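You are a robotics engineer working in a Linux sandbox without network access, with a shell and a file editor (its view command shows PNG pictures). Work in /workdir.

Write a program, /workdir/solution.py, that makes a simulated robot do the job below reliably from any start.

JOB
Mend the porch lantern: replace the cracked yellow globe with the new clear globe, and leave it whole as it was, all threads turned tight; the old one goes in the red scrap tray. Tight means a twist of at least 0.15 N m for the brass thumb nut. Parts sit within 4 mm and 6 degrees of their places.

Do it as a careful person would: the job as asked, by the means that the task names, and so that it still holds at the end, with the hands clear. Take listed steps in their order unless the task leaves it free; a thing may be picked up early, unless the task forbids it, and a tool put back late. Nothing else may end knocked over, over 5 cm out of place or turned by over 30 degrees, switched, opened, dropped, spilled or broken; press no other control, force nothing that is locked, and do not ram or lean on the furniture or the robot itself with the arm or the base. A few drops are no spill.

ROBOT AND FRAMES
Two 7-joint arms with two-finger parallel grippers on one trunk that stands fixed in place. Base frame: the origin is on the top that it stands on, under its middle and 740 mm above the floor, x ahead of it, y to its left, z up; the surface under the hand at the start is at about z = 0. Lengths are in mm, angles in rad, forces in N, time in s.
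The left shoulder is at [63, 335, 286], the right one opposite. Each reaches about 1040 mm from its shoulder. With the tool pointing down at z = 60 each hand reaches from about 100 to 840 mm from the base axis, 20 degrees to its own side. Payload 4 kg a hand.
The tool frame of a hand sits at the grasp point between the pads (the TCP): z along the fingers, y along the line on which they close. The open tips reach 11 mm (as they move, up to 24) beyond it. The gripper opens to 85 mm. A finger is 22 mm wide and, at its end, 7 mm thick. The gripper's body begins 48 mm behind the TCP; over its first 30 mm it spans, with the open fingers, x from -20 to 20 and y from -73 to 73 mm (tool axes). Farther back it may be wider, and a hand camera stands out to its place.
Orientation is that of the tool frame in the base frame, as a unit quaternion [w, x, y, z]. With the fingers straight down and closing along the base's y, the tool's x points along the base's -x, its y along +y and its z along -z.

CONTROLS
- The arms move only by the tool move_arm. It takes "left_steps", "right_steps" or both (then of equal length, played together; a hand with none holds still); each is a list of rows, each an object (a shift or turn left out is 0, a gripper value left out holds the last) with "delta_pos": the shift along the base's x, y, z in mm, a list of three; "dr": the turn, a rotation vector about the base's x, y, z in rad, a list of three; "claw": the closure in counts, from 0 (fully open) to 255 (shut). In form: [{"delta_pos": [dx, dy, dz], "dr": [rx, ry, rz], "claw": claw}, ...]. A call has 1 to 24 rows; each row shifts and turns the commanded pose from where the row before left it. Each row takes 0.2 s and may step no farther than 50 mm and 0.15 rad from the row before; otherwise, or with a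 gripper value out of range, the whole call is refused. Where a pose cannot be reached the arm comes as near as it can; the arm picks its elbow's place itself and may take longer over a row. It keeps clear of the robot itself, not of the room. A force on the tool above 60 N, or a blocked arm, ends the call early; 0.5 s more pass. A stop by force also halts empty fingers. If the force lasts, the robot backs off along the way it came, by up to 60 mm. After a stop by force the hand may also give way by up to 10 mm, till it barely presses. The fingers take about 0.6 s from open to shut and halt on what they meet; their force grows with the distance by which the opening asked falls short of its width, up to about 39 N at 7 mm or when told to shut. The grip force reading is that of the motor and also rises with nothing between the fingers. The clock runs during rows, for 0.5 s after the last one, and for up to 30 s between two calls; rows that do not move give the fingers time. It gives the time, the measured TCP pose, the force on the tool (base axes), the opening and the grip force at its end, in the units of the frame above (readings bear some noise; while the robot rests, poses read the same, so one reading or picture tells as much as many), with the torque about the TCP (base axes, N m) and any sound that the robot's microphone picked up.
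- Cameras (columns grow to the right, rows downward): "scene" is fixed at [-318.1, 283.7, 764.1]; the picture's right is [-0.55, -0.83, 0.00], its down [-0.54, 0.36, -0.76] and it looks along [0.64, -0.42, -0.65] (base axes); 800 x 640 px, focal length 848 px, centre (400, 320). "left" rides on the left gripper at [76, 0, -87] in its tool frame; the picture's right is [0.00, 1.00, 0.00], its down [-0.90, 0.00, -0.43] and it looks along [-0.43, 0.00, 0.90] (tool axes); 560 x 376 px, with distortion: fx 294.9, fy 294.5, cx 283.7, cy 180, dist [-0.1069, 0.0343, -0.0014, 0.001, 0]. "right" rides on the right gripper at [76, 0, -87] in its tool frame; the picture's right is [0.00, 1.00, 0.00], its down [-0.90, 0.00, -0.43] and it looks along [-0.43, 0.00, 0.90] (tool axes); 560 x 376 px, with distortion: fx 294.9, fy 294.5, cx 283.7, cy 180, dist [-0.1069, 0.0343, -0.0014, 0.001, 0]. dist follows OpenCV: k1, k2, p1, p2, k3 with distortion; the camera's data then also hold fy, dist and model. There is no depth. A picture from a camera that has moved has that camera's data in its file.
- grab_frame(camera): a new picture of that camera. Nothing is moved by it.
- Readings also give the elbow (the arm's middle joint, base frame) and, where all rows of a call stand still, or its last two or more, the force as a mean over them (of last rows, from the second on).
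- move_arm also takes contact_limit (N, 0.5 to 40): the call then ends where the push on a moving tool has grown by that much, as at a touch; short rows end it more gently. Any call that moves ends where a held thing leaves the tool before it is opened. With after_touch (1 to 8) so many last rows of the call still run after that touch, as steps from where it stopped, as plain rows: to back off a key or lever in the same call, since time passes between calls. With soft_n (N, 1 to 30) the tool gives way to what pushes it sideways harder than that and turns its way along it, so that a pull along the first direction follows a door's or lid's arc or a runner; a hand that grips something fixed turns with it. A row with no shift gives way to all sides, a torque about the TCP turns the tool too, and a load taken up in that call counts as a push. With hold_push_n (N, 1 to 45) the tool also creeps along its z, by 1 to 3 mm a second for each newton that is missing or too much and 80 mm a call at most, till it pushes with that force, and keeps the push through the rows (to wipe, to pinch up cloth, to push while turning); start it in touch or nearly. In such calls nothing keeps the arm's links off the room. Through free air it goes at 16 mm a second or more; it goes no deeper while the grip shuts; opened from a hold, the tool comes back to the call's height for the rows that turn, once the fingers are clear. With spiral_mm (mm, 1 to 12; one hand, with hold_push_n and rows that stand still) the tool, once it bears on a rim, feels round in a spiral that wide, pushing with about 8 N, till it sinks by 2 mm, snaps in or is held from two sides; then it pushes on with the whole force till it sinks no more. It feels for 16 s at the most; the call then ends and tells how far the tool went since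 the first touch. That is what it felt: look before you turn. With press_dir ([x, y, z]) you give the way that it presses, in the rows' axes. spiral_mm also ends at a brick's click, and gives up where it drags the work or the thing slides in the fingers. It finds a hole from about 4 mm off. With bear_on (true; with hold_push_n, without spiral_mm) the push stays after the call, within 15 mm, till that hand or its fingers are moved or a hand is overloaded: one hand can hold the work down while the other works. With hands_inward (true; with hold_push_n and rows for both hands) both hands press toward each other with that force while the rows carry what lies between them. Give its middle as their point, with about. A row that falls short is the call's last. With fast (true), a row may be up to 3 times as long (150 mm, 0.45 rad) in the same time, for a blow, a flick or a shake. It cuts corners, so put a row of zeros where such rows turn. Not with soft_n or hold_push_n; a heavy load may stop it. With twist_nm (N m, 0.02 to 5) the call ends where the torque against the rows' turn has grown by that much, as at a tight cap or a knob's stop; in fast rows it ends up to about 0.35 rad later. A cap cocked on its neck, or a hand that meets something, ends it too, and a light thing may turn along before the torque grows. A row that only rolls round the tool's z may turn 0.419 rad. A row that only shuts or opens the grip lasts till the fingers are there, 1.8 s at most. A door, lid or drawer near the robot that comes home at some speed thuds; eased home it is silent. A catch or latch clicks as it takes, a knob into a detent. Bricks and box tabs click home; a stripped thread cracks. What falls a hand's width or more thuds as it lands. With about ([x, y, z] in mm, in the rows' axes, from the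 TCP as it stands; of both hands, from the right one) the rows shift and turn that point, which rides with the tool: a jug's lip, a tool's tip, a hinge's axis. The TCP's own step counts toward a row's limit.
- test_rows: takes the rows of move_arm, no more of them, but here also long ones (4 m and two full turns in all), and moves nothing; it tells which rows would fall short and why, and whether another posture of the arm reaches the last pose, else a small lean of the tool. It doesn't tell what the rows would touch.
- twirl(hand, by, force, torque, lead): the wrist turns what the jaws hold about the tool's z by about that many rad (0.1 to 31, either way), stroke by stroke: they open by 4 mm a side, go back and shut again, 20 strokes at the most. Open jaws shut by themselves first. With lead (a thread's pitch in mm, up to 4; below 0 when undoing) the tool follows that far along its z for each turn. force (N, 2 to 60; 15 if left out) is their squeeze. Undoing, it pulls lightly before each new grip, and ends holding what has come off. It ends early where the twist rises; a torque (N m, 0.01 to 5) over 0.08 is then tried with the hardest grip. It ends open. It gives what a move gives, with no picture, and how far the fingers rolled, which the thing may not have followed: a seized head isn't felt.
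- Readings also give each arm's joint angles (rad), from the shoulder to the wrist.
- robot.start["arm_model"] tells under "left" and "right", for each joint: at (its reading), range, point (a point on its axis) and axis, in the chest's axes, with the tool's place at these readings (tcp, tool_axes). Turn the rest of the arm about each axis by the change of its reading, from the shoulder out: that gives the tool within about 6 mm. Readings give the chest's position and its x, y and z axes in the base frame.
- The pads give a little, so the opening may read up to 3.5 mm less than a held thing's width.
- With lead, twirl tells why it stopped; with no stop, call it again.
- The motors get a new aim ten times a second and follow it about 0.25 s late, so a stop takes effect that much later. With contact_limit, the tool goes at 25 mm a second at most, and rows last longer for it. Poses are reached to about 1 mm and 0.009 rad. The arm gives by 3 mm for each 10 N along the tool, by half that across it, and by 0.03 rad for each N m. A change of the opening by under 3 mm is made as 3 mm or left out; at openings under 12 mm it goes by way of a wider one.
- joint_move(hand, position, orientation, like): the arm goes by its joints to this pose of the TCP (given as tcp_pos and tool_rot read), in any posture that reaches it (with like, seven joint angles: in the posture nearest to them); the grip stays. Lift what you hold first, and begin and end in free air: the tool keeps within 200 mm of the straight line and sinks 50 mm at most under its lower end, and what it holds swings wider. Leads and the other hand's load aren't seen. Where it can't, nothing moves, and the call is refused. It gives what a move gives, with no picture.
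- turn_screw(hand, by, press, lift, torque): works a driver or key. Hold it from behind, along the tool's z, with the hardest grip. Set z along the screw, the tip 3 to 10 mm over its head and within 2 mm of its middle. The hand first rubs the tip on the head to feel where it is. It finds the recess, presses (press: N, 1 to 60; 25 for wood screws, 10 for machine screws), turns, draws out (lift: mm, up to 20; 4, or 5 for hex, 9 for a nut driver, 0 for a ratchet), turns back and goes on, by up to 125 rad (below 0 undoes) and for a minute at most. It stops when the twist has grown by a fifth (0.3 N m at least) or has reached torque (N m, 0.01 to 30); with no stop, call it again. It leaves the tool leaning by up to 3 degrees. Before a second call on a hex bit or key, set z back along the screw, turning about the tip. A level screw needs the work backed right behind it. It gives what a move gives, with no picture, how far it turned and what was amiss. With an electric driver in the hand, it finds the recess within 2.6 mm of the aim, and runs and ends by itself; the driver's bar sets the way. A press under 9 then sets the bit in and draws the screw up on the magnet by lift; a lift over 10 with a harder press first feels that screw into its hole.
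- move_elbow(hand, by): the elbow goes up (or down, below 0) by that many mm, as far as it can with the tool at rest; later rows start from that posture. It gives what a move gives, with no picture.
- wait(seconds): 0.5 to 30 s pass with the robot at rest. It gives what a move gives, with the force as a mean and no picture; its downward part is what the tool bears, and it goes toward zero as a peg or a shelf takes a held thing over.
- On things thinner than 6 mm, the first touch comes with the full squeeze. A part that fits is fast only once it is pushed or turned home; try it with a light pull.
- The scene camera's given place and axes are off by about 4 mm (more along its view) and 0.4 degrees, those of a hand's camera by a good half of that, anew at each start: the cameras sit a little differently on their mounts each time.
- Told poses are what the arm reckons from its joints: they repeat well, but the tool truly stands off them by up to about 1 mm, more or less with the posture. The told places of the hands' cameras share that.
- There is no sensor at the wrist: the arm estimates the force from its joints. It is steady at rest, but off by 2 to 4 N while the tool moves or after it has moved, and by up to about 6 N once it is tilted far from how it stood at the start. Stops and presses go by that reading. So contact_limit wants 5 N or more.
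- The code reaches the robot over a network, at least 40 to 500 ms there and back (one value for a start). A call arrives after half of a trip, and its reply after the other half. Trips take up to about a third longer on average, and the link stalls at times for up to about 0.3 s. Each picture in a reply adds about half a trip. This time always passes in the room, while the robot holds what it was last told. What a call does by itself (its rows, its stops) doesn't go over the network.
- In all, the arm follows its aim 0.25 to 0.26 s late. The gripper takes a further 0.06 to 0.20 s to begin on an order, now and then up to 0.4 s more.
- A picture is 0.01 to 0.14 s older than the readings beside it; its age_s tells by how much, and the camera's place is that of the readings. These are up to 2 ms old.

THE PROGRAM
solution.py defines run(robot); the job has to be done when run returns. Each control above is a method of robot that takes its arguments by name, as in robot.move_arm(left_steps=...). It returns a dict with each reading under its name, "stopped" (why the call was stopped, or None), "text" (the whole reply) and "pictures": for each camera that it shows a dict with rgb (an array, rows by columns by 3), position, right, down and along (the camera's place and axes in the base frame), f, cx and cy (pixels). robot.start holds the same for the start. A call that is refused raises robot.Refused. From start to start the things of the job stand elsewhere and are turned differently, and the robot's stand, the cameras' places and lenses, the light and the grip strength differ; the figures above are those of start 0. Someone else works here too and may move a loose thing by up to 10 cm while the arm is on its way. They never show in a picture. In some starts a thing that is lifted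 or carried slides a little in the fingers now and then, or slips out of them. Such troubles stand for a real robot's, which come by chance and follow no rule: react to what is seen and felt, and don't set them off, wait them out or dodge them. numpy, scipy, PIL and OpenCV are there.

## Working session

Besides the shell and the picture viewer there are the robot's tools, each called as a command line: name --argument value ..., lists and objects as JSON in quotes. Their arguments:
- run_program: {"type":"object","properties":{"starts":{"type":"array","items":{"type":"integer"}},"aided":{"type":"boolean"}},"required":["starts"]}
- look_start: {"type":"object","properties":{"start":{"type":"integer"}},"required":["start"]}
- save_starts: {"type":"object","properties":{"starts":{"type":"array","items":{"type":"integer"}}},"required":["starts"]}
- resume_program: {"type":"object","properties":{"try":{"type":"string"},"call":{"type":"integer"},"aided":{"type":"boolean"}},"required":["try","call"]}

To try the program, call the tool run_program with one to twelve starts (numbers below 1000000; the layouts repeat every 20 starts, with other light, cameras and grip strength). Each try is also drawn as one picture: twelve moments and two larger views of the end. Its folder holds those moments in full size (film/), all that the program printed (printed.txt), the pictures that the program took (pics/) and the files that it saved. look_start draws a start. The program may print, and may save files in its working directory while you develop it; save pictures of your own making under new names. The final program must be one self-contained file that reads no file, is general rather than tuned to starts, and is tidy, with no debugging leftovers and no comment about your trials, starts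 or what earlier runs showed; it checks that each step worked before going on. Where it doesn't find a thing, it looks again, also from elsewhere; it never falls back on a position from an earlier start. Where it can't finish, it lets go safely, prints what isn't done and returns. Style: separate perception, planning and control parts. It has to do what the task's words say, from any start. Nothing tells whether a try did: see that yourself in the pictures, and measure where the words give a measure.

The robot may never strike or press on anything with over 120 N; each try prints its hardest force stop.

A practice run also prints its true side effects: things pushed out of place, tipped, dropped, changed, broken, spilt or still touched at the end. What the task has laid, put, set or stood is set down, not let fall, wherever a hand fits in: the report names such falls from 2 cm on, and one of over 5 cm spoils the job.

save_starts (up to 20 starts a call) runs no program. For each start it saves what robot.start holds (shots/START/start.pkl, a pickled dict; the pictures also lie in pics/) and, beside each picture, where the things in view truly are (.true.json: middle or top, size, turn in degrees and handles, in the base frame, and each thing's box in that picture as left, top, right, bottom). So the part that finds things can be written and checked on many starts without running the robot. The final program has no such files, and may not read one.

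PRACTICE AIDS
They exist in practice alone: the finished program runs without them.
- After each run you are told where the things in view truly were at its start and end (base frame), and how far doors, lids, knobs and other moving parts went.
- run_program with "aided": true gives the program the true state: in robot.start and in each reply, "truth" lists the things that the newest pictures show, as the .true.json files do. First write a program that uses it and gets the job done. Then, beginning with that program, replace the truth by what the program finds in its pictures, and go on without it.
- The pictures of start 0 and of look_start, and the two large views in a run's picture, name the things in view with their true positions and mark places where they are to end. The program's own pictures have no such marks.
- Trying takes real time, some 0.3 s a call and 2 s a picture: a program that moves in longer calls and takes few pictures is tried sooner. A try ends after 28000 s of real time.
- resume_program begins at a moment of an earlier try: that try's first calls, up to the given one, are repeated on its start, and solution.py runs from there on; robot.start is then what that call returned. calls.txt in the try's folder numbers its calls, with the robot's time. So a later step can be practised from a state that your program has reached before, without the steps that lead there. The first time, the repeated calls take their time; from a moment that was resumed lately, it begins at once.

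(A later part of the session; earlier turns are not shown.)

```bash
cd /workdir && cat src/00_head.py src/10_shapes.py src/20_view.py
```

```text
"""Mend the porch lantern.

The lantern is a stack on a central rod: globe, reflector, hood and thumb nut. The program takes
the stack apart, sets the cracked globe in the scrap tray, builds the stack up again round the
clear globe and turns the nut tight. Lengths are in mm, angles in rad, all in the base frame.
"""
import contextlib
import functools
import math
from dataclasses import dataclass, field

import cv2
import numpy as np
from scipy.spatial.transform import Rotation

UP = np.array([0.0, 0.0, 1.0])
QUARTER = math.pi / 2


def turn(vector):
    """The rotation matrix of a rotation vector."""
    return Rotation.from_rotvec(vector).as_matrix()


def unit(vector):
    return vector / np.linalg.norm(vector, axis=-1, keepdims=True)


def wrap(angle):
    return (angle + math.pi) % math.tau - math.pi


class Trouble(Exception):
    """A step did not work."""


class Refusal(Trouble):
    """The robot refused a call."""


def pointing(heading, lean=0.0):
    """The tool's axes with the camera standing out toward the heading and the pads upright.

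    With no lean the fingers point down; a lean swings them toward the heading.
    """
    c, s = math.cos(heading), math.sin(heading)
    return turn([lean * s, -lean * c, 0]) @ np.array([[c, s, 0.0], [s, -c, 0.0], [0.0, 0.0, -1.0]])


# ======================================================================================
# The things
# ======================================================================================

@dataclass(eq=False)
class Shape:
    """A thing that is round, or rounded, about its axis. Pairs are (radius, height over its foot)."""
    name: str
    colour: str
    profile: list           # the outer wall, from the foot up
    contour: list           # rings whose hull is a clear outline in a picture
    creases: list           # rings that show as edges inside the outline
    paint: list             # rings on which the colour shows
    rests: tuple = (0,)     # the ways it can rest, in quarter turns from upright
    rights_from: float = 0  # the tilt from which it drops back to upright
    hollow: bool = False
    stretch: float = 1.0    # length over width
    squareness: float = 2   # the exponent of its rings, 2 for circles

    @property
    def radius(self):
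        return max(r for r, _ in self.profile)

    @property
    def height(self):
        return self.profile[-1][1]

    def radial(self, x, y):
        """The radius of the ring through (x, y)."""
        n = self.squareness
        return (np.abs(x / self.stretch) ** n + np.abs(y) ** n) ** (1 / n)


NUT_WALL = [(13, 0.5), (13, 14.5), (11.2, 17.5), (6.8, 20.8), (2, 22)]
GLOBE_WALL = [(28, 0), (28, 75)]
TRAY_WALL = [(58, 0), (60, 30)]
NUT = Shape("brass thumb nut", "brass", NUT_WALL, NUT_WALL, [(13, 0.5), (3, 0)],
            [(8, 0), (13, 8), (11, 18), (6, 21.4)], (0, 1, 2), 0.55)
HOOD = Shape("hood", "green", [(50, 0), (50, 2), (22, 12), (22, 23), (20.3, 25)],
             [(50, 0), (50, 2)], [(20.3, 25), (3.5, 25)], [(40, 0), (44, 4.2), (32, 8.5), (17, 25)],
             (0, 2), 1.1)
REFLECTOR = Shape("reflector", "white",
                  [(23.5, 0), (23.5, 6), (29.3, 6.01), (29.3, 8.5), (13, 8.51), (13, 20)],
                  [(29.3, 6), (29.3, 8.5)], [(5.5, 20), (5.5, 0)],
                  [(16, 0), (25, 8.6), (19, 8.6), (9.5, 20)], (0, 2), 1.3)
OLD_GLOBE = Shape("cracked globe", "yellow", GLOBE_WALL, GLOBE_WALL, [(28, 75), (25, 75)],
                  [(28, 30), (28, 55), (24.9, 30), (24.9, 55)], (0, 1), 0.25, hollow=True)
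NEW_GLOBE = Shape("clear globe", "pale", GLOBE_WALL, GLOBE_WALL, [(28, 75), (25, 75)],
                  [(28, 45), (28, 60), (26.5, 75)], (0, 1), 0.25, hollow=True)
BASE = Shape("lantern", "green",
             [(58, 0), (58, 40), (52, 51), (35, 60), (36, 72), (36, 80), (9, 80.01), (9, 130),
              (5, 133), (5, 169), (3, 169.01), (3, 182)],
             [(58, 2), (58, 40), (52, 51)], [(36, 80)], [(51, 51.6), (44, 55.4)])
TRAY = Shape("scrap tray", "red", TRAY_WALL, TRAY_WALL, [(60, 30)], [(22, 4), (44, 4), (58, 30)],
             hollow=True, stretch=1.25, squareness=12)

# How high each part's foot stands in the whole lantern.
SEAT = {OLD_GLOBE: 72.0, NEW_GLOBE: 72.0, REFLECTOR: 141.0, HOOD: 148.0, NUT: 173.0}
THREAD_START = 179.0        # the height of the nut's foot where its thread begins to take
THREAD_PITCH = 1.0
TRAY_FLOOR = 4.0
TABLE_MIDDLE, TABLE_REACH = (200, 0), 600       # the square in which things are looked for


@dataclass
class Body:
    """A shape at a place: the middle of its foot and its own axes."""
    shape: Shape
    foot: np.ndarray
    axes: np.ndarray = field(default_factory=lambda: np.eye(3))

    @property
    def axis(self):
        return self.axes[:, 2]

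    @property
    def middle(self):
        return self.foot + self.axis * self.shape.height / 2

    @property
    def quarters(self):
        """How it rests: 0 upright, 1 on its side, 2 upside down."""
        return round(1 - self.axis[2])

    @property
    def bottom(self):
        return min(self.ring(r, z, 24)[0][:, 2].min() for r, z in self.shape.profile)

    def ring(self, radius, height, count=72):
        """Points and tangents of a ring round the axis."""
        angle = np.linspace(0, math.tau, count, endpoint=False)
        x, y = np.cos(angle), np.sin(angle)
        spokes = (np.column_stack([x, y]) / self.shape.radial(x, y)[:, None]) @ self.axes[:, :2].T
        tangents = unit(np.roll(spokes, -1, axis=0) - np.roll(spokes, 1, axis=0))
        return self.foot + height * self.axis + radius * spokes, tangents

    def contains(self, points):
        x, y, z = np.moveaxis((points - self.foot) @ self.axes, -1, 0)
        radial = self.shape.radial(x, y)
        radii, heights = np.transpose(self.shape.profile)
        wall = np.interp(z, heights, radii, left=0, right=0)
        inside = (radial < wall - 0.6) & (z > 0.3) & (z < self.shape.height - 0.3)
        return inside & (radial > wall - 3) if self.shape.hollow else inside

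    def gap(self, points):
        """About how far the points are from the cylinder round the body."""
        x, y, z = np.moveaxis((points - self.foot) @ self.axes, -1, 0)
        return np.maximum(self.shape.radial(x, y) - self.shape.radius,
                          np.abs(z - self.shape.height / 2) - self.shape.height / 2)

    def blocks(self, points):
        """Which points lie in the room that the body takes up; the tray is open."""
        x, y, z = np.moveaxis((points - self.foot) @ self.axes, -1, 0)
        radii, heights = np.transpose(self.shape.profile)
        wall = np.interp(z, heights, np.maximum.accumulate(radii[::-1])[::-1], left=0, right=0)
        depth = wall - self.shape.radial(x, y)
        return (depth > 0) & (depth < (8 if self.shape is TRAY else math.inf))

    def moved(self, move, pivot):
        """The body after a move: a shift and a rotation vector about the pivot."""
        spin = turn(move[3:])
        return Body(self.shape, pivot + move[:3] + spin @ (self.foot - pivot), spin @ self.axes)

    def shifted(self, shift):
        return Body(self.shape, self.foot + shift, self.axes)


def standing(shape, xy, height=0.0):
    return Body(shape, np.array([xy[0], xy[1], height], float))


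def resting(shape, point, quarters, yaw=0.0):
    """A shape that rests on this point, tipped by so many quarter turns toward the yaw."""
    body = Body(shape, np.zeros(3), turn(yaw * UP) @ turn([0, quarters * QUARTER, 0]))
    return body.shifted(point - [*body.middle[:2], body.bottom])


def stack(xy, parts):
    """The lantern's base at xy with these parts on it."""
    return [standing(BASE, xy)] + [standing(part, xy, SEAT[part]) for part in parts]


# ======================================================================================
# Perception
# ======================================================================================

WOOD = np.array([150.0, 112.0, 100.0], np.float32)


class View:
    """A picture with its camera, balanced so that the table's wood has a standard colour."""

    def __init__(self, picture, offset=(0, 0, 0), blinds=()):
        self.axes = np.column_stack([picture["right"], picture["down"], picture["along"]])
        self.eye = np.asarray(picture["position"], float) + self.axes @ np.asarray(offset, float)
        self.focal = np.float32([picture["f"], picture.get("fy", picture["f"])])
        self.centre = np.float32([picture["cx"], picture["cy"]])
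        self.distortion = np.float32(picture.get("dist", np.zeros(5)))
        self.blinds = list(blinds)
        self.size = np.array(picture["rgb"].shape[1::-1])
        self.rgb = self._balanced(cv2.GaussianBlur(picture["rgb"].astype(np.float32), (0, 0), 0.7))
        self.edges, self.colour = functools.cache(self._edges), functools.cache(self._colour)

    @staticmethod
    def _balanced(rgb):
        r, g, b = (rgb[::4, ::4] + 1).reshape(-1, 3).T
        wood = (r > 1.15 * g) & (r < 1.75 * g) & (b > 0.7 * g) & (b < 1.08 * g) & (g > 25)
        if wood.mean() < 0.03:
            return rgb
        return rgb * (WOOD / np.median([r[wood], g[wood], b[wood]], axis=1)).astype(np.float32)

    def _edges(self, by_hue):
        """The gradient's structure tensor; that of the hue is free of the highlights on brass."""
        image = self.rgb
        if by_hue:
            r, g, b = np.moveaxis(image + 3, 2, 0)
            image = 250 * np.clip(2 * (b + 8) / (r + g), 0.4, 0.75)[..., None]
        gx, gy = (np.atleast_3d(cv2.Sobel(image, cv2.CV_32F, *order, scale=1 / 8))
                  for order in ((1, 0), (0, 1)))
        return np.dstack([(gx * gx).mean(2), (gx * gy).mean(2), (gy * gy).mean(2)])

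    def _colour(self, name):
        """Where the picture has this colour, from 0 to 1."""
        r, g, b = np.moveaxis(self.rgb + 4, 2, 0)
        margins = {
            "green": lambda: np.minimum(g / r - 1.1, g / b - 0.9),
            "yellow": lambda: np.minimum(0.74 - (b + 6) / g, g / r - 0.38),
            "brass": lambda: np.maximum(margins["yellow"](),
                                        np.minimum.reduce([r / WOOD[0] - 1.6, r / g - 1.02, g / b - 1])),
            "red": lambda: np.minimum(r / g - 1.85, b / g - 0.4),
            "pale": lambda: np.minimum.reduce([b / r - 0.85, 1.22 - g / r, g / WOOD[1] - 1.15]),
            "white": lambda: np.minimum.reduce([g / r - 0.77, 1.22 - g / r, b / g - 0.8,
                                                g / WOOD[1] - 1.2]),
            "wood": lambda: np.minimum.reduce([r / g - 1.17, 1.62 - r / g, b / g - 0.76,
                                               1.08 - b / g, g / WOOD[1] - 0.35,
                                               1.65 - g / WOOD[1]]) * 3,
        }
        return np.clip(0.5 + margins[name]() / 0.1, 0, 1).astype(np.float32)

    def project(self, points):
        x, y, depth = (self.axes.T @ (points - self.eye).reshape(-1, 3).T).astype(np.float32)
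        depth = np.maximum(depth, 1)
        x, y = x / depth, y / depth
        k1, k2, p1, p2, k3 = self.distortion
        r2 = np.minimum(x * x + y * y, 3)
        gain = 1 + r2 * (k1 + r2 * (k2 + r2 * k3)) + 2 * p1 * y + 2 * p2 * x
        column = (x * gain + p2 * r2) * self.focal[0] + self.centre[0]
        row = (y * gain + p1 * r2) * self.focal[1] + self.centre[1]
        return np.stack([column, row], axis=-1).reshape(*points.shape[:-1], 2)

    def sample(self, image, points):
        """The image's values at a two-dimensional array of points in space."""
        return cv2.remap(image, self.project(points), None, cv2.INTER_LINEAR)

    def frames(self, points):
        pixels = self.project(points)
        return ((pixels > 2) & (pixels < self.size - 3)).all(axis=-1)

    def sees(self, points, bodies=()):
        """Which points lie in the picture, hidden neither by the bodies nor by the own hand."""
        seen = self.frames(points)
        steps = np.concatenate([np.arange(1, 30, 1.5), np.arange(30, 260, 2.5)])
        rays = points[:, None] + steps[:, None] * unit(self.eye - points)[:, None]
        for body in [*bodies, *self.blinds]:
            seen &= ~body.contains(rays).any(axis=1)
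        return seen


@dataclass
class Fingers:
    """The room that a hand's fingers take up, as far as they hide things from its camera."""
    tcp: np.ndarray
    axes: np.ndarray
    opening: float

    def contains(self, points):
        x, y, z = np.moveaxis((points - self.tcp) @ self.axes, -1, 0)
        side = np.abs(y) - self.opening / 2
        pads = (np.abs(x) < 13) & (side > -1.5) & (side < 16) & (z < tip_reach(self.opening) + 2)
        links = (np.abs(x) < 20) & (side > -3) & (np.abs(y) < 78) & (z < -8)
        return pads | links | ((np.abs(x) < 30) & (np.abs(y) < 78) & (z < -46))


def tip_reach(opening):
    """How far the fingertips reach beyond the TCP."""
    return float(np.interp(opening, [0, 26, 44, 56, 70, 85], [24, 23.5, 22, 20, 16.5, 11]))


def outline(view, body):
    """Points and tangents along the body's edges as this view would show them."""
    rim = np.vstack([body.ring(r, z)[0] for r, z in body.shape.contour])
    corners = rim[cv2.convexHull(view.project(rim), returnPoints=False)[:, 0]]
    corners = np.vstack([corners, corners[:1]])
    run = np.linalg.norm(np.diff(view.project(corners), axis=0), axis=1)
    run = np.concatenate([[0], np.cumsum(run)])

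    def along(marks):
        return np.column_stack([np.interp(marks, run, c, period=run[-1]) for c in corners.T])

    marks = np.linspace(0, run[-1], 80, endpoint=False)
    pieces = [(along(marks), unit(along(marks + 0.5) - along(marks - 0.5) + 1e-9))]
    pieces += [body.ring(r, z, int(16 + 1.6 * r)) for r, z in body.shape.creases]
    return np.vstack([p for p, _ in pieces]), np.vstack([t for _, t in pieces])


class Match:
    """Rates how well the edges of a group of bodies lie on the edges of a picture."""

    def __init__(self, view, bodies, others, pivot, by_hue=False):
        edges = [outline(view, body) for body in bodies]
        points, tangents = np.vstack([p for p, _ in edges]), np.vstack([t for _, t in edges])
        seen = view.sees(points, [*bodies, *others])
        points, tangents = points[seen], tangents[seen]
        tx, ty = unit(view.project(points + tangents) - view.project(points - tangents) + 1e-9).T
        self.view, self.pivot, self.points = view, pivot, points
        self.tensor = view.edges(by_hue)
        self.across = np.column_stack([ty * ty, -2 * tx * ty, tx * tx]).astype(np.float32)

    def sample(self, image, points, moves):
        spins = turn(moves[:, 3:]).transpose(0, 2, 1)
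        return self.view.sample(image, (points - self.pivot) @ spins + moves[:, None, :3] + self.pivot)

    def rate(self, moves):
        """A rating from 0 to 1 for each move: a shift and a rotation vector about the pivot."""
        if len(self.points) < 24:
            return np.zeros(len(moves))
        energy = np.einsum("mpk,pk->mp", self.sample(self.tensor, self.points, moves), self.across)
        strength = np.sqrt(np.maximum(energy, 0))
        return (strength / (strength + 6)).mean(axis=1)


class BrassMatch(Match):
    """Rates the nut's shading too: it is bright where it mirrors the ceiling, and its hole is dark."""

    def __init__(self, view, bodies, others, pivot):
        nut = bodies[0]
        super().__init__(view, bodies, others, pivot, by_hue=nut.quarters < 2)
        profile, points, normals = np.array([(0, 0), (3, 0), *NUT_WALL], float), [], []
        for start, end in zip(profile, profile[1:]):
            outward, upward = unit(end - start)
            for radius, height in np.linspace(start, end, 2 * int(math.dist(start, end) / 2) + 3)[1::2]:
                ring, tangents = nut.ring(radius, height, int(8 + 2 * radius))
                points.append(ring)
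                normals.append(np.cross(tangents, nut.axis) * upward - nut.axis * outward)
        points, normals = np.vstack(points), np.vstack(normals)
        rays = unit(view.eye - points)
        facing, hole = (normals * rays).sum(axis=1), np.linalg.norm(points - nut.foot, axis=1) < 3
        seen = (facing > 0.25) & view.sees(points, others)
        mirrored = 2 * facing * normals[:, 2] - rays[:, 2]
        self.surface, self.weights = points[seen], (facing * (1 + 6 * hole))[seen]
        self.shading = (np.clip((mirrored + 0.1) / 0.7, 0, 1) * ~hole)[seen]
        self.brightness = view.rgb[..., 1].copy()

    def rate(self, moves):
        if len(self.surface) < 24:
            return np.zeros(len(moves))
        weights = self.weights / self.weights.sum()
        seen = self.sample(self.brightness, self.surface, moves)
        seen, shading = seen - (seen @ weights)[:, None], self.shading - self.shading @ weights
        spread = np.sqrt(seen ** 2 @ weights * (shading ** 2 @ weights) + 1e-6)
        return 0.7 * super().rate(moves) + 0.3 * (seen @ (weights * shading)) / spread


def best_move(rate, spans, rounds=7):
    """The best rated mix of the given moves, each weighted between -1 and 1, and its rating."""
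    spans = np.asarray(spans, float)
    random = np.random.default_rng(0)
    count = 90 * len(spans)
    weights = random.uniform(-1, 1, (6 * count, len(spans)))
    weights[0] = 0
    for _ in range(rounds):
        ratings = rate(weights @ spans)
        elite = weights[np.argsort(-ratings)[:24]]
        steps = elite[random.integers(24, size=count)] - elite[random.integers(24, size=count)]
        parents = elite[np.minimum(random.geometric(0.25, count) - 1, 23)]
        weights = np.vstack([elite, parents + steps * random.uniform(0.1, 1, (count, 1))])
    return elite[0] @ spans, float(ratings.max())


def shifts(*vectors):
    return [np.concatenate([v, np.zeros(3)]) for v in vectors]


def tilts(*vectors):
    return [np.concatenate([np.zeros(3), v]) for v in vectors]


def fit(view, bodies, spans, others=(), pivot=None):
    """Move the bodies as one, within the spans, onto the picture's edges."""
    spans = np.asarray(spans, float)
    kind = BrassMatch if bodies[0].shape is NUT else Match
    for scale in (1.0, 0.2):
        match = kind(view, bodies, others, bodies[0].middle if pivot is None else pivot)
        move, rating = best_move(match.rate, spans * scale)
        bodies = [body.moved(move, match.pivot) for body in bodies]
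    return bodies, rating
```

```bash
cd /workdir && cat src/30_find.py src/35_world.py
```

```text
def paint_points(body, count):
    return np.vstack([body.ring(r, z, count)[0] for r, z in body.shape.paint])


def colour_share(view, bodies, others=()):
    """The share of the bodies' visible surface that has the right colour."""
    right = []
    for body in bodies:
        points = paint_points(body, 32)
        points = points[view.sees(points, [*bodies, *others])]
        if len(points):
            right.extend(view.sample(view.colour(body.shape.colour), points[None])[0])
    return float(np.mean(right)) if len(right) > 8 else 0.0


def poses(body, fallen):
    """The ways in which the body may stand where it is; all its rests if it may have fallen."""
    point = np.array([*body.middle[:2], body.bottom])
    if body.shape is TRAY:
        return [resting(TRAY, point, 0, k * math.pi / 4) for k in range(4)]
    if fallen:
        return [resting(body.shape, point, quarters, k * math.pi / 4)
                for quarters in body.shape.rests for k in range(8 if quarters == 1 else 1)]
    return [body]


def sight(view, bodies, reach, others=(), fallen=False):
    """The bodies where this view shows them, within a reach along the table, and how surely."""
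    sightings = []
    for first in poses(bodies[0], fallen):
        spans = shifts([reach, 0, 0], [0, reach, 0])
        if first.shape is TRAY or first.quarters == 1:
            spans += tilts(UP * math.pi / 7)
        sightings.append(fit(view, [first, *bodies[1:]], spans, others))
    bodies, rating = max(sightings, key=lambda s: s[1])
    return bodies, rating * math.sqrt(colour_share(view, bodies, others))


def likely_shifts(views, bodies, reach, count):
    """Shifts along the table that put the bodies on their colours, with bare table round them."""
    marks = np.arange(-reach, reach, 8.0)
    grid = np.stack([*np.meshgrid(marks, marks), np.zeros((len(marks),) * 2)], axis=-1)
    shape = bodies[0].shape
    surround = np.vstack([bodies[0].ring(shape.radius * shape.stretch + 14, z, 10)[0]
                          for z in (0, shape.height / 2)])

    def share(view, colour, points):
        return np.mean([view.sample(view.colour(colour), grid + p) for p in points], axis=0)

    total = 0
    for view in views:
        coloured = np.mean([share(view, b.shape.colour, paint_points(b, 8)) for b in bodies], axis=0)
        total += coloured ** 2 * (0.2 + share(view, "wood", surround))
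    total = cv2.GaussianBlur(total, (0, 0), 0.6)
    peaks = (total == cv2.dilate(total, np.ones((9, 9)))) & (total > 0.08)
    return grid[peaks][np.argsort(-total[peaks])[:count]]


def search(views, bodies, reach, others=(), fallen=False):
    """Places where the views show the bodies, as (bodies, how surely), the surest first."""
    found = []
    for shift in likely_shifts(views, bodies, reach, 7):
        guess = [body.shifted(shift) for body in bodies]
        if any(other.gap(guess[0].middle) < 0 for other in others if other.shape is not TRAY):
            continue
        slack = 30 if bodies[0].shape is TRAY else 22 if fallen else 14
        seen = sorted((sight(view, guess, slack, others, fallen) for view in views), key=lambda s: -s[1])
        found.append((seen[0][0], float(np.mean([surety for _, surety in seen[:2]]))))
    return sorted(found, key=lambda s: -s[1])


class Room:
    """Free space: a point is free where a camera sees past it to the table's wood."""

    def __init__(self):
        self.masks = []

    def add(self, view):
        wood = cv2.blur(view.colour("wood"), (5, 5)) > 0.6
        self.masks.append((view, wood.astype(np.float32)))

    def witnesses(self, points):
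        """How many views show each point of a two-dimensional array as free."""
        return sum(view.sample(mask, points) for view, mask in self.masks)


class World:
    """Where the things are, as far as the pictures have told."""

    SURE, CERTAIN = 0.42, 0.55

    def __init__(self, fixtures):
        self.room = Room()
        self.fixtures = fixtures    # the robot's post and the feet of its arms
        self.loose = {}             # the things that rest by themselves, by their shapes
        self.mounted = [OLD_GLOBE, REFLECTOR, HOOD, NUT]
        self.rise = 0.0             # how high the topmost part sits over its seat
        self.fallen = set()         # the parts that may rest in any way
        self.ruled_out = []         # what was taken for a thing from afar, and was not

    def knows(self, shape):
        return (BASE if shape in self.mounted else shape) in self.loose

    def body(self, shape):
        if shape not in self.mounted:
            return self.loose[shape]
        height = SEAT[shape] + self.rise * (shape is self.mounted[-1])
        return standing(shape, self.loose[BASE].foot, height)

    def bodies(self, without=()):
        return [self.body(shape) for shape in [*self.loose, *self.mounted]
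                if self.knows(shape) and shape not in without]

    def group(self, shape):
        """The shapes by which a thing is recognised; the first of them rests by itself."""
        if shape is BASE or shape in self.mounted:
            return [BASE] + [part for part in self.mounted if part is not NUT]
        return [shape]

    def in_tray(self, shape):
        return (shape in self.loose and TRAY in self.loose and shape is not TRAY
                and self.loose[TRAY].gap(self.loose[shape].middle * [1, 1, 0] + 15 * UP) < -8)

    def put(self, body):
        """Note a thing that rests by itself, on the table or in the tray."""
        self.loose[body.shape] = body
        self.loose[body.shape] = body.shifted((TRAY_FLOOR * self.in_tray(body.shape) - body.bottom) * UP)

    def mount(self, part, rise=0.0):
        self.remove(part)
        self.mounted.append(part)
        self.rise = rise

    def remove(self, part):
        self.loose.pop(part, None)
        if part in self.mounted:
            self.mounted.remove(part)
            self.rise = 0.0

    def track(self, view, shape, reach, held=()):
        """Bring a thing's place up to date from a near view. Tells whether it was seen."""
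        group = self.group(shape)
        bodies, others = [self.body(s) for s in group], [*self.bodies(group), *held]
        fallen = group[0] in self.fallen
        found = [sight(view, bodies, reach, others, fallen)]
        if found[0][1] < self.CERTAIN:
            found += search([view], bodies, 160, others, fallen)
        bodies, surety = max(found, key=lambda f: f[1])
        if surety < self.SURE:
            self.ruled_out.append(self.loose.pop(group[0]))
            return False
        self.put(bodies[0])
        return True

    def discover(self, views, shape):
        """Look for a thing all over the table. Tells whether it was seen."""
        group = self.group(shape)
        guess = stack(TABLE_MIDDLE, group[1:]) if group[0] is BASE else [standing(shape, TABLE_MIDDLE)]
        for bodies, surety in search(views, guess, TABLE_REACH, self.bodies(group), group[0] in self.fallen):
            place = bodies[0].middle[:2]
            doubted = any(b.shape is group[0] and math.dist(b.middle[:2], place) < 20 for b in self.ruled_out)
            apart = np.linalg.norm(self.fixtures - place, axis=1).min() > 65
            if apart and surety > (self.CERTAIN if doubted else self.SURE):
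                self.put(bodies[0])
                return True
        return False

    def shows(self, view, part):
        """Whether the view shows the part itself where it is thought to be."""
        return sight(view, [self.body(part)], 2.5, self.bodies([part]))[1] > self.SURE

    def discover_on_rod(self, view, part):
        """Look for a part on the rod, where it may sit high and askew. Tells whether it was seen."""
        leeway = (BASE.height - SEAT[part]) / 2 if part.height < 40 else 6
        guess = standing(part, self.body(BASE).foot, SEAT[part] + leeway)
        spans = shifts([4, 0, 0], [0, 4, 0], leeway * UP)
        spans += tilts([0.2, 0, 0], [0, 0.2, 0]) * (part is not NUT)
        seen, rating = fit(view, [guess], spans, self.bodies())
        if rating * math.sqrt(colour_share(view, seen, self.bodies())) < self.SURE:
            return False
        self.mount(part, max(0.0, seen[0].middle[2] - part.height / 2 - SEAT[part]))
        return True


class Hold:
    """How a part sits between the fingers, in the tool's axes."""

    def __init__(self, body, grip, tcp, axes):
        self.shape, self.grip = body.shape, grip
        self.part = Body(body.shape, (body.foot - tcp) @ axes, axes.T @ body.axes)
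        self.square_up()

    def square_up(self):
        """The pads centre the part and bring its axis into their plane."""
        part = self.part
        spin = np.cross(part.axis, unit(part.axis * [1, 0, 1]))
        self.part = part.moved(np.concatenate([-part.middle * [0, 1, 0], spin]), part.middle)

    @property
    def lean(self):
        """The lean of the tool at which the part is upright."""
        x, _, z = self.part.axis
        return wrap(math.atan2(x, -z) - QUARTER) + QUARTER

    def placed(self, tcp, axes):
        """The part in the base frame, for this pose of the tool."""
        return Body(self.shape, tcp + axes @ self.part.foot, axes @ self.part.axes)

    def follow(self, view, tcp, axes):
        """Compare the part's outline with what is expected. Tells whether the part has slid."""
        if abs(self.lean) > 0.45:
            # Held so far aslant, it does not show enough of its outline.
            return False
        x, y, z = axes.T
        guess = self.placed(tcp, axes)
        if self.shape is NUT:
            # Its outline is too round to tell how it has slid.
            fits = [fit(view, [guess], shifts(7 * x, 2 * y), shiny=shiny) for shiny in (False, True)]
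            return abs(np.mean([(seen.foot - guess.foot) @ x for (seen,), _ in fits])) > 2.5
        spans = shifts(5 * x, 2 * y, 8 * z) + tilts(0.3 * y)
        (seen,), _ = fit(view, [guess.shifted(-3 * UP)], spans, pivot=tcp + 16 * z)
        change = np.append((seen.foot - guess.foot) @ axes, math.dist(seen.axis, guess.axis))
        if (np.abs(change) < [1.8, math.inf, 2.5, 0.06]).all():
            return False
        self.part = Body(self.shape, (seen.foot - tcp) @ axes, axes.T @ seen.axes)
        self.square_up()
        return True

    def tool_pose(self, point, heading, lean=None):
        """The tool's pose that rests the part on this point; upright unless the lean is given."""
        axes = pointing(heading, self.lean if lean is None else lean)
        part = self.placed(np.zeros(3), axes)
        return point - [*part.middle[:2], part.bottom], axes


def camera_error(sightings):
    """A thing's true xy and the camera's offset, from (seen place, camera's axes) pairs."""
    matrix = np.vstack([np.hstack([np.eye(3)[:, :2], -axes]) for _, axes in sightings])
    solution = np.linalg.lstsq(matrix, np.concatenate([p for p, _ in sightings]), rcond=None)[0]
    return solution[:2], solution[2:]
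```

```bash
cd /workdir && cat src/40_plan.py src/50_arm.py
```

```text
# ======================================================================================
# Planning
# ======================================================================================

@dataclass(frozen=True)
class Grip:
    tips: float             # the fingertips' height over the part's lowest point
    width: float
    squeeze: float = 0.0    # the opening asked
    lean: float = 0.0       # the tool's best lean

    @property
    def height(self):
        """The TCP's height over the part's lowest point."""
        return self.tips + tip_reach(self.width)

    @property
    def opening(self):
        return self.width + 20


GRIPS = {NUT: Grip(4, 26), HOOD: Grip(13, 44), REFLECTOR: Grip(9.5, 26),
         OLD_GLOBE: Grip(50, 56, 51.5), NEW_GLOBE: Grip(50, 56, 51.5)}
# A fallen part is taken with the hand leaning back, and righted by leaning it forward.
FALLEN_GRIPS = {NUT: Grip(2.5, 26, lean=-0.5), REFLECTOR: Grip(3, 58.5, lean=-0.7),
                OLD_GLOBE: Grip(14, 56, 51.5, -0.5), NEW_GLOBE: Grip(14, 56, 51.5, -0.5)}
LEANS = (-0.7, -0.5, -0.25, 0.0, 0.25, 0.5)
MOST_LEAN = 1.2             # beyond it the wrist would meet the table
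CLEAR_HEIGHT = 285.0        # nothing on the table stands as high
TRAVEL_HEIGHT = 355.0       # the TCP's height at which whatever is held passes over that
OVER_ROD = 200.0            # the height at which a part clears the lantern
LANTERN_HOVER = 250.0       # the TCP's height for a close look at the lantern


@dataclass
class Stance:
    """A pose of the tool for work at some place."""
    tcp: np.ndarray
    heading: float
    lean: float = 0.0
    cost: float = 0.0

    @property
    def axes(self):
        return pointing(self.heading, self.lean)


def hand_points(opening):
    """Points on the hand in the tool's axes, in three shells: its skin and two margins."""
    finger = opening / 2 + 11
    skin = [(x * depth, side * y, z) for side in (-1, 1) for x in (-1, 1)
            for depth, y, z in ((10, finger, 18), (10, finger + 6, -5), (14, 70, -30), (20, 73, -50),
                                (20, 73, -75))]
    skin += [(48 * math.cos(a), 48 * math.sin(a), z) for a in np.arange(8) * math.tau / 8
             for z in (-95, -150, -220, -300)]
    skin += [(x, y, z) for x, z in ((70, -62), (100, -75), (100, -115)) for y in (-25, 0, 25)]
    skin = np.array(skin)
    return np.array([skin + margin * unit(skin * [1, 1, 0]) for margin in (3, 15, 32)])


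def crowding(world, stance, opening, target):
    """How near the hand would come to things other than the target; infinite if it would touch."""
    points = stance.tcp + hand_points(opening) @ stance.axes.T
    known = np.zeros(points.shape[:2], bool)
    for body in world.bodies([*world.group(target), target]):
        known |= body.blocks(points)
    if known[0].any():
        return math.inf
    unseen = (world.room.witnesses(points) < 0.5) & (points[..., 2] < CLEAR_HEIGHT) & (points[..., 2] > 0)
    unseen &= np.linalg.norm((points - stance.tcp)[..., :2], axis=-1) > 62
    return float((unseen + 3.0 * known).sum(axis=1) @ [1.0, 0.3, 0.1])


def ranked(world, arm, stances, opening, target, roll):
    """The stances that the arm can take, those first that have room and are near the wrist's roll."""
    fit_ones = [s for s in stances if all(arm.posture(s.tcp + lift * UP, s.axes) for lift in (0, 90))]
    for stance in fit_ones:
        stance.cost += crowding(world, stance, opening, target)
        stance.cost += 0.7 * abs(wrap(stance.heading - arm.bearing(stance.tcp)) - roll)
    return sorted((s for s in fit_ones if s.cost < 45), key=lambda s: s.cost)


def headings_at(arm, point):
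    return arm.bearing(point) + np.arange(-11, 12) * 0.25


def grip_for(body):
    grip = (FALLEN_GRIPS if body.quarters else GRIPS).get(body.shape)
    if grip is None:
        raise Trouble(f"the {body.shape.name} lies upside down")
    return grip


def grasp(body, heading, lean):
    """The stance that brings the pads to the body's sides."""
    grip = grip_for(body)
    tips = np.array([*body.middle[:2], body.bottom + grip.tips + 11 * abs(math.sin(lean))])
    tips += 1.5 * pointing(heading)[:, 0] * (body.quarters > 0)
    tcp = tips - tip_reach(grip.width) * pointing(heading, lean)[:, 2]
    return Stance(tcp, heading, lean, 25 * abs(lean - grip.lean))


def grasps(world, arm, part, roll):
    """The stances for taking a part, the best first. One on its side is taken along its axis."""
    body = world.body(part)
    headings = headings_at(arm, body.middle)
    if body.quarters == 1:
        yaw = math.atan2(body.axis[1], body.axis[0])
        headings = [yaw, yaw + math.pi] if part.hollow else [yaw, yaw - 0.2, yaw + 0.2]
    leans = [0.0] if part in world.mounted else LEANS
    stances = [grasp(body, heading, lean) for heading in headings for lean in leans]
    return ranked(world, arm, stances, grip_for(body).opening, part, roll)


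def placings(world, arm, hold, point, target, lean=None):
    """The stances for resting the held part on a point, the best first."""
    lean = hold.lean if lean is None else lean
    stances = [Stance(hold.tool_pose(point, heading, lean)[0], heading, lean)
               for heading in headings_at(arm, point)]
    return ranked(world, arm, stances, hold.grip.opening, target, arm.roll)


def nearest_upright(hold):
    """The lean that sets the held part down as near to upright as the wrist allows, and its rest."""
    for quarters in hold.shape.rests:
        lean = hold.lean - quarters * QUARTER
        if lean < MOST_LEAN + hold.shape.rights_from:
            return min(lean, MOST_LEAN), quarters
    raise Trouble(f"the {hold.shape.name} cannot be set down as it is held")


def strain(arm, tcp):
    """How awkward it is for the arm to work at this point with the fingers down."""
    if not all(arm.posture(tcp + lift * UP, pointing(arm.bearing(tcp))) for lift in (0, 90)):
        return 1000.0
    out = math.dist(tcp[:2], arm.shoulder[:2])
    return abs(out - 400) + 6 * max(0, 290 - out)


def overhead(arm, point, heading, lean):
    """The pose for travel over a point; leaning less, or drawn aside, where the arm needs that."""
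    tcp = np.array([*point[:2], TRAVEL_HEIGHT])
    outward = pointing(arm.bearing(point))[:, 0]
    choices = [(tcp + distance * outward, pointing(heading, share * lean))
               for distance in sorted(range(-300, 200, 10), key=abs) for share in (1, 0.7, 0.4, 0)]
    return next((pose for pose in choices if arm.posture(*pose)), choices[0])


def free_spots(world, arm, near):
    """Bare places on the table, with room for the hand, handy to the arm and near this point."""
    marks = np.arange(-480, 481, 20.0)
    spots = np.array([(near[0] + x, near[1] + y, 0.0) for x in marks for y in marks])

    def free_share(rings, witnesses):
        points = np.vstack([standing(HOOD, (0, 0)).ring(r, z, 24)[0] for r, z in rings])
        return (world.room.witnesses(spots[:, None] + points) > witnesses - 0.5).mean(axis=1)

    def distance(xy):
        return np.linalg.norm(spots[:, :2] - xy[:2], axis=1)

    disc, chimney = [(r, 0) for r in (15, 40, 65, 90)], [(100, z) for z in (80, 160, 240)]
    bare = (free_share(disc, 1) + free_share(disc, 2)) / 2
    cost = distance(near) + 3000 * (1 - bare) + 1000 * (1 - free_share(chimney, 1))
    usable = (bare > 0.8) & (spots[:, 0] > arm.shoulder[0]) & (distance(arm.shoulder) > 280)
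    usable &= distance(arm.rest_place * [1, -1, 0]) > 260
    for body in world.bodies():
        usable &= body.gap(spots + UP) > (125 if body.shape.height > 40 else 85)
    for fixture in world.fixtures:
        usable &= distance(fixture) > 180
    cost[usable] += [strain(arm, spot + 20 * UP) / 2 for spot in spots[usable]]
    # The floor may look like the table, so keep to the part that is known to carry things.
    carried = np.vstack([world.fixtures, *(body.foot[:2] for body in world.bodies())])
    beyond = spots[:, :2] - np.clip(spots[:, :2], carried.min(axis=0), carried.max(axis=0))
    cost += np.abs(beyond) @ [8.0, 1.5]
    while usable.any():
        spot = spots[usable][np.argmin(cost[usable])]
        usable &= distance(spot) > 70
        yield spot


# ======================================================================================
# Control
# ======================================================================================

class Link:
    """The robot with its newest readings."""

    def __init__(self, robot):
        self.robot = robot
        self.readings = robot.start

    def call(self, control, **arguments):
        try:
            reply = getattr(self.robot, control)(**arguments)
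        except self.robot.Refused as refusal:
            raise Refusal(f"{control} was refused: {refusal}") from refusal
        if "left_tcp_pos" in reply:
            self.readings = reply
        return reply


class Arm:
    """One arm with its gripper and camera."""

    STICTION = np.array([0.8, 0.8, 0.3])    # how far the tool may stick off its aim
    GIVE = 0.35                             # mm for each newton along the tool

    def __init__(self, link, hand, model):
        self.link, self.hand = link, hand
        points = np.array(model["point"])
        self.shoulder = np.array([*points[0, :2], link.readings["chest position"][2]])
        self.upper_arm = np.linalg.norm(points[3] - points[1])
        self.forearm = np.linalg.norm(points[5] - points[3])
        self.wrist = np.linalg.norm(model["tcp"] - points[5])
        self.limits = np.array(model["range"]) + [0.07, -0.07]
        self.sense = -round(model["axis"][0][2])    # the arms are mirror images
        self.rest_place = self.shoulder + [220, math.copysign(140, self.shoulder[1]), 190]
        self.camera_offset, self.calibrated = np.zeros(3), False
        self.aim, self.aim_axes = self.tcp, self.axes

    def reading(self, name):
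        return np.array(self.link.readings[f"{self.hand}_{name}"], float)

    @property
    def tcp(self):
        return self.reading("tcp_pos")

    @property
    def axes(self):
        return Rotation.from_quat(np.roll(self.reading("tool_rot"), -1)).as_matrix()

    @property
    def opening(self):
        return float(self.reading("opening"))

    @property
    def heading(self):
        return math.atan2(self.aim_axes[0, 1], -self.aim_axes[1, 1])

    @property
    def lean(self):
        return math.asin(np.clip(self.aim_axes[2, 0], -1, 1))

    @property
    def roll(self):
        """The heading, counted from the bearing."""
        return wrap(self.heading - self.bearing(self.aim))

    def bearing(self, point):
        return math.atan2(point[1] - self.shoulder[1], point[0] - self.shoulder[0])

    def on_way_to(self, goal, share):
        """A point on the arc round the shoulder along which the TCP would go to the goal."""
        bearing, out, height = np.array([
            (self.bearing(end), math.dist(end[:2], self.shoulder[:2]), end[2]) for end in (self.aim, goal)
        ]).T @ [1 - share, share]
        return np.array([*self.shoulder[:2] + out * pointing(bearing)[:2, 0], height])

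    def posture(self, tcp, axes):
        """The joint angles with the elbow straight up, or None."""
        wrist = tcp - self.wrist * axes[:, 2]
        out, rise = math.dist(wrist[:2], self.shoulder[:2]), wrist[2] - self.shoulder[2]
        a, b = self.upper_arm, self.forearm
        cosine = (out * out + rise * rise - a * a - b * b) / (2 * a * b)
        if not -1 < cosine < math.cos(0.35) or out < 200 or math.dist(tcp[:2], self.shoulder[:2]) < 110:
            return None
        bearing, elbow = self.bearing(wrist), math.acos(cosine)
        shoulder = math.atan2(out, rise) - math.atan2(b * math.sin(elbow), a + b * cosine)
        hand = turn([0, -shoulder - elbow, 0]) @ turn(-bearing * UP) @ axes
        twist = wrap(2 * math.atan2(hand[1, 2], hand[0, 2])) / 2
        hand = turn(-twist * UP) @ hand
        bend, roll = math.atan2(hand[0, 2], hand[2, 2]), math.atan2(-hand[1, 0], -hand[1, 1])
        angles = [-self.sense * bearing, shoulder, 0, elbow, self.sense * twist, bend, self.sense * roll]
        return angles if ((self.limits[:, 0] < angles) & (angles < self.limits[:, 1])).all() else None

    def look(self):
        picture = self.link.call("grab_frame", camera=self.hand)["pictures"][self.hand]
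        return View(picture, self.camera_offset, [Fingers(self.tcp, self.axes, self.opening)])

    def holds(self, width):
        return width - 4 < self.opening < width + 2

    def play(self, rows, **options):
        """Play rows and keep track of the commanded pose. Tells whether they were stopped."""
        for first in range(0, len(rows), 24):
            part = rows[first:first + 24]
            reply = self.link.call("move_arm", **{f"{self.hand}_steps": part}, **options)
            for row in part:
                self.aim = self.aim + row.get("delta_pos", 0)
                self.aim_axes = turn(row.get("dr", [0, 0, 0])) @ self.aim_axes
            self.aim = np.clip(self.aim, self.tcp - self.STICTION, self.tcp + self.STICTION)
            lag = Rotation.from_matrix(self.axes @ self.aim_axes.T).as_rotvec()
            if np.linalg.norm(lag) > 0.03:
                self.aim_axes = turn(lag * UP if math.hypot(*lag[:2]) < 0.03 else lag) @ self.aim_axes
            if reply["stopped"]:
                return True
        self.aim[2] -= self.GIVE * options.get("hold_push_n", 0)
        return False

    def rows_to(self, tcp, axes=None, stride=45.0):
        shift = np.asarray(tcp, float) - self.aim
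        spin = np.zeros(3) if axes is None else Rotation.from_matrix(axes @ self.aim_axes.T).as_rotvec()
        count = max(1, math.ceil(np.linalg.norm(shift) / stride), math.ceil(np.linalg.norm(spin) / 0.14))
        return [{"delta_pos": (shift / count).tolist(), "dr": (spin / count).tolist()}] * count

    def rows_round(self, angle, stride=0.41):
        """Rows that roll the tool, counterclockwise as seen from behind it."""
        count = max(1, math.ceil(abs(angle) / stride))
        return [{"dr": (-self.aim_axes[:, 2] * angle / count).tolist()}] * count

    @staticmethod
    def claw(opening):
        return {"claw": int(np.clip(round((85.2 - opening) / 0.334), 0, 255))}

    def set_opening(self, opening):
        self.play([self.claw(opening)])

    def can_reach(self, tcp, axes):
        """Whether the straight way there is clear of the robot itself."""
        reply = self.link.call("test_rows", **{f"{self.hand}_steps": self.rows_to(tcp, axes, 100)})
        return "would fall short" not in reply["text"]

    def move(self, tcp, axes=None, stride=45.0, opening=None):
        """Go straight there through free air."""
        claw = {} if opening is None else self.claw(opening)
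        for _ in range(2):
            if self.play([{**row, **claw} for row in self.rows_to(tcp, axes, stride)]):
                raise Trouble(f"the {self.hand} hand was stopped ({self.link.readings['stopped']})")
            if math.dist(self.tcp, tcp) < 3:
                return
        raise Trouble(f"the {self.hand} hand did not get to {np.round(tcp)}")

    def rise(self, height, stride=45.0):
        if self.tcp[2] < height - 2:
            self.move(np.array([*self.aim[:2], height]), stride=stride)

    def climb(self):
        """Go up to the height for travel; where the way up is barred, toward the table's middle."""
        if self.tcp[2] > TRAVEL_HEIGHT - 10:
            return
        inward = unit(np.array([330, self.shoulder[1] / 2, self.aim[2]]) - self.aim)
        choices = [overhead(self, self.aim + step * inward, self.heading, self.lean) for step in (0, 50, 120)]
        self.move(*next((pose for pose in choices if self.can_reach(*pose)), choices[0]))

    def centre(self, xy, tolerance=0.45):
        """Take out the sideways error that friction in the joints leaves."""
        for _ in range(3):
            miss = np.append(xy - self.tcp[:2], 0)
            if np.linalg.norm(miss) < tolerance:
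                break
            self.play([{"delta_pos": (miss * (0.55 if np.linalg.norm(miss) < 1.5 else 0.8)).tolist()}])

    def lower(self, height):
        """Go down till the height is reached or the tool touches. Tells whether it touched."""
        return self.play(self.rows_to([*self.aim[:2], height], stride=10), contact_limit=6.0)

    def feel_for_hole(self):
        self.play([{"delta_pos": [0, 0, 0]}] * 2, hold_push_n=8.0, spiral_mm=3.5, press_dir=[0, 0, -1])

    def screw(self, angle, push, torque=None, stride=0.41):
        """Turn what the fingers hold while pressing on it. Tells how far it went and if it stopped."""
        before = self.heading
        options = {"twist_nm": torque} if torque else {}
        stopped = self.play(self.rows_round(angle, stride), hold_push_n=push, **options)
        turned = angle / 2 + wrap(self.heading - before - angle / 2)
        return abs(turned), stopped

    def jump(self, tcp, axes):
        """Go there by the joints, into the posture with the elbow up."""
        like = self.posture(tcp, axes)
        if like is None:
            raise Trouble(f"the {self.hand} hand cannot reach {np.round(tcp)}")
        orientation = np.roll(Rotation.from_matrix(axes).as_quat(), 1).tolist()
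        for share in (0, 1 / 3, 1 / 2, 1):
            try:
                reply = self.link.call("joint_move", hand=self.hand, position=[float(v) for v in tcp],
                                       orientation=orientation, like=[float(v) for v in like])
                break
            except Refusal:
                self.ease_toward(tcp, axes, share)
        else:
            return
        self.aim, self.aim_axes = np.array(tcp, float), axes
        if reply["stopped"] or math.dist(self.tcp, tcp) > 7:
            self.aim, self.aim_axes = self.tcp, self.axes
            raise Trouble(f"the {self.hand} hand was stopped ({reply['stopped']})")

    def ease_toward(self, tcp, axes, share):
        """Where the joints find no way: raise the elbow and go a share of the way by rows."""
        with contextlib.suppress(Refusal):
            self.link.call("move_elbow", hand=self.hand, by=300)
        point = self.on_way_to(tcp, share)
        goal_roll = wrap(math.atan2(axes[0, 1], -axes[1, 1]) - self.bearing(tcp))
        roll, lean = np.array([[self.roll, goal_roll], [self.lean, math.asin(axes[2, 0])]]) @ [1 - share, share]
        self.move(point, pointing(self.bearing(point) + roll, lean))

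    def rest(self):
        """Go out of the way, with the camera looking over the table."""
        if math.dist(self.tcp, self.rest_place) > 10:
            self.jump(self.rest_place, pointing(math.copysign(1.25, self.shoulder[1])))

    def make_way(self):
        """Hold the hand high up, so that the other one can work below it."""
        aloft = self.shoulder + [510, math.copysign(110, self.shoulder[1]), 500]
        if math.dist(self.tcp, aloft) > 10:
            self.jump(aloft, pointing(self.bearing(aloft), 1.4))
```

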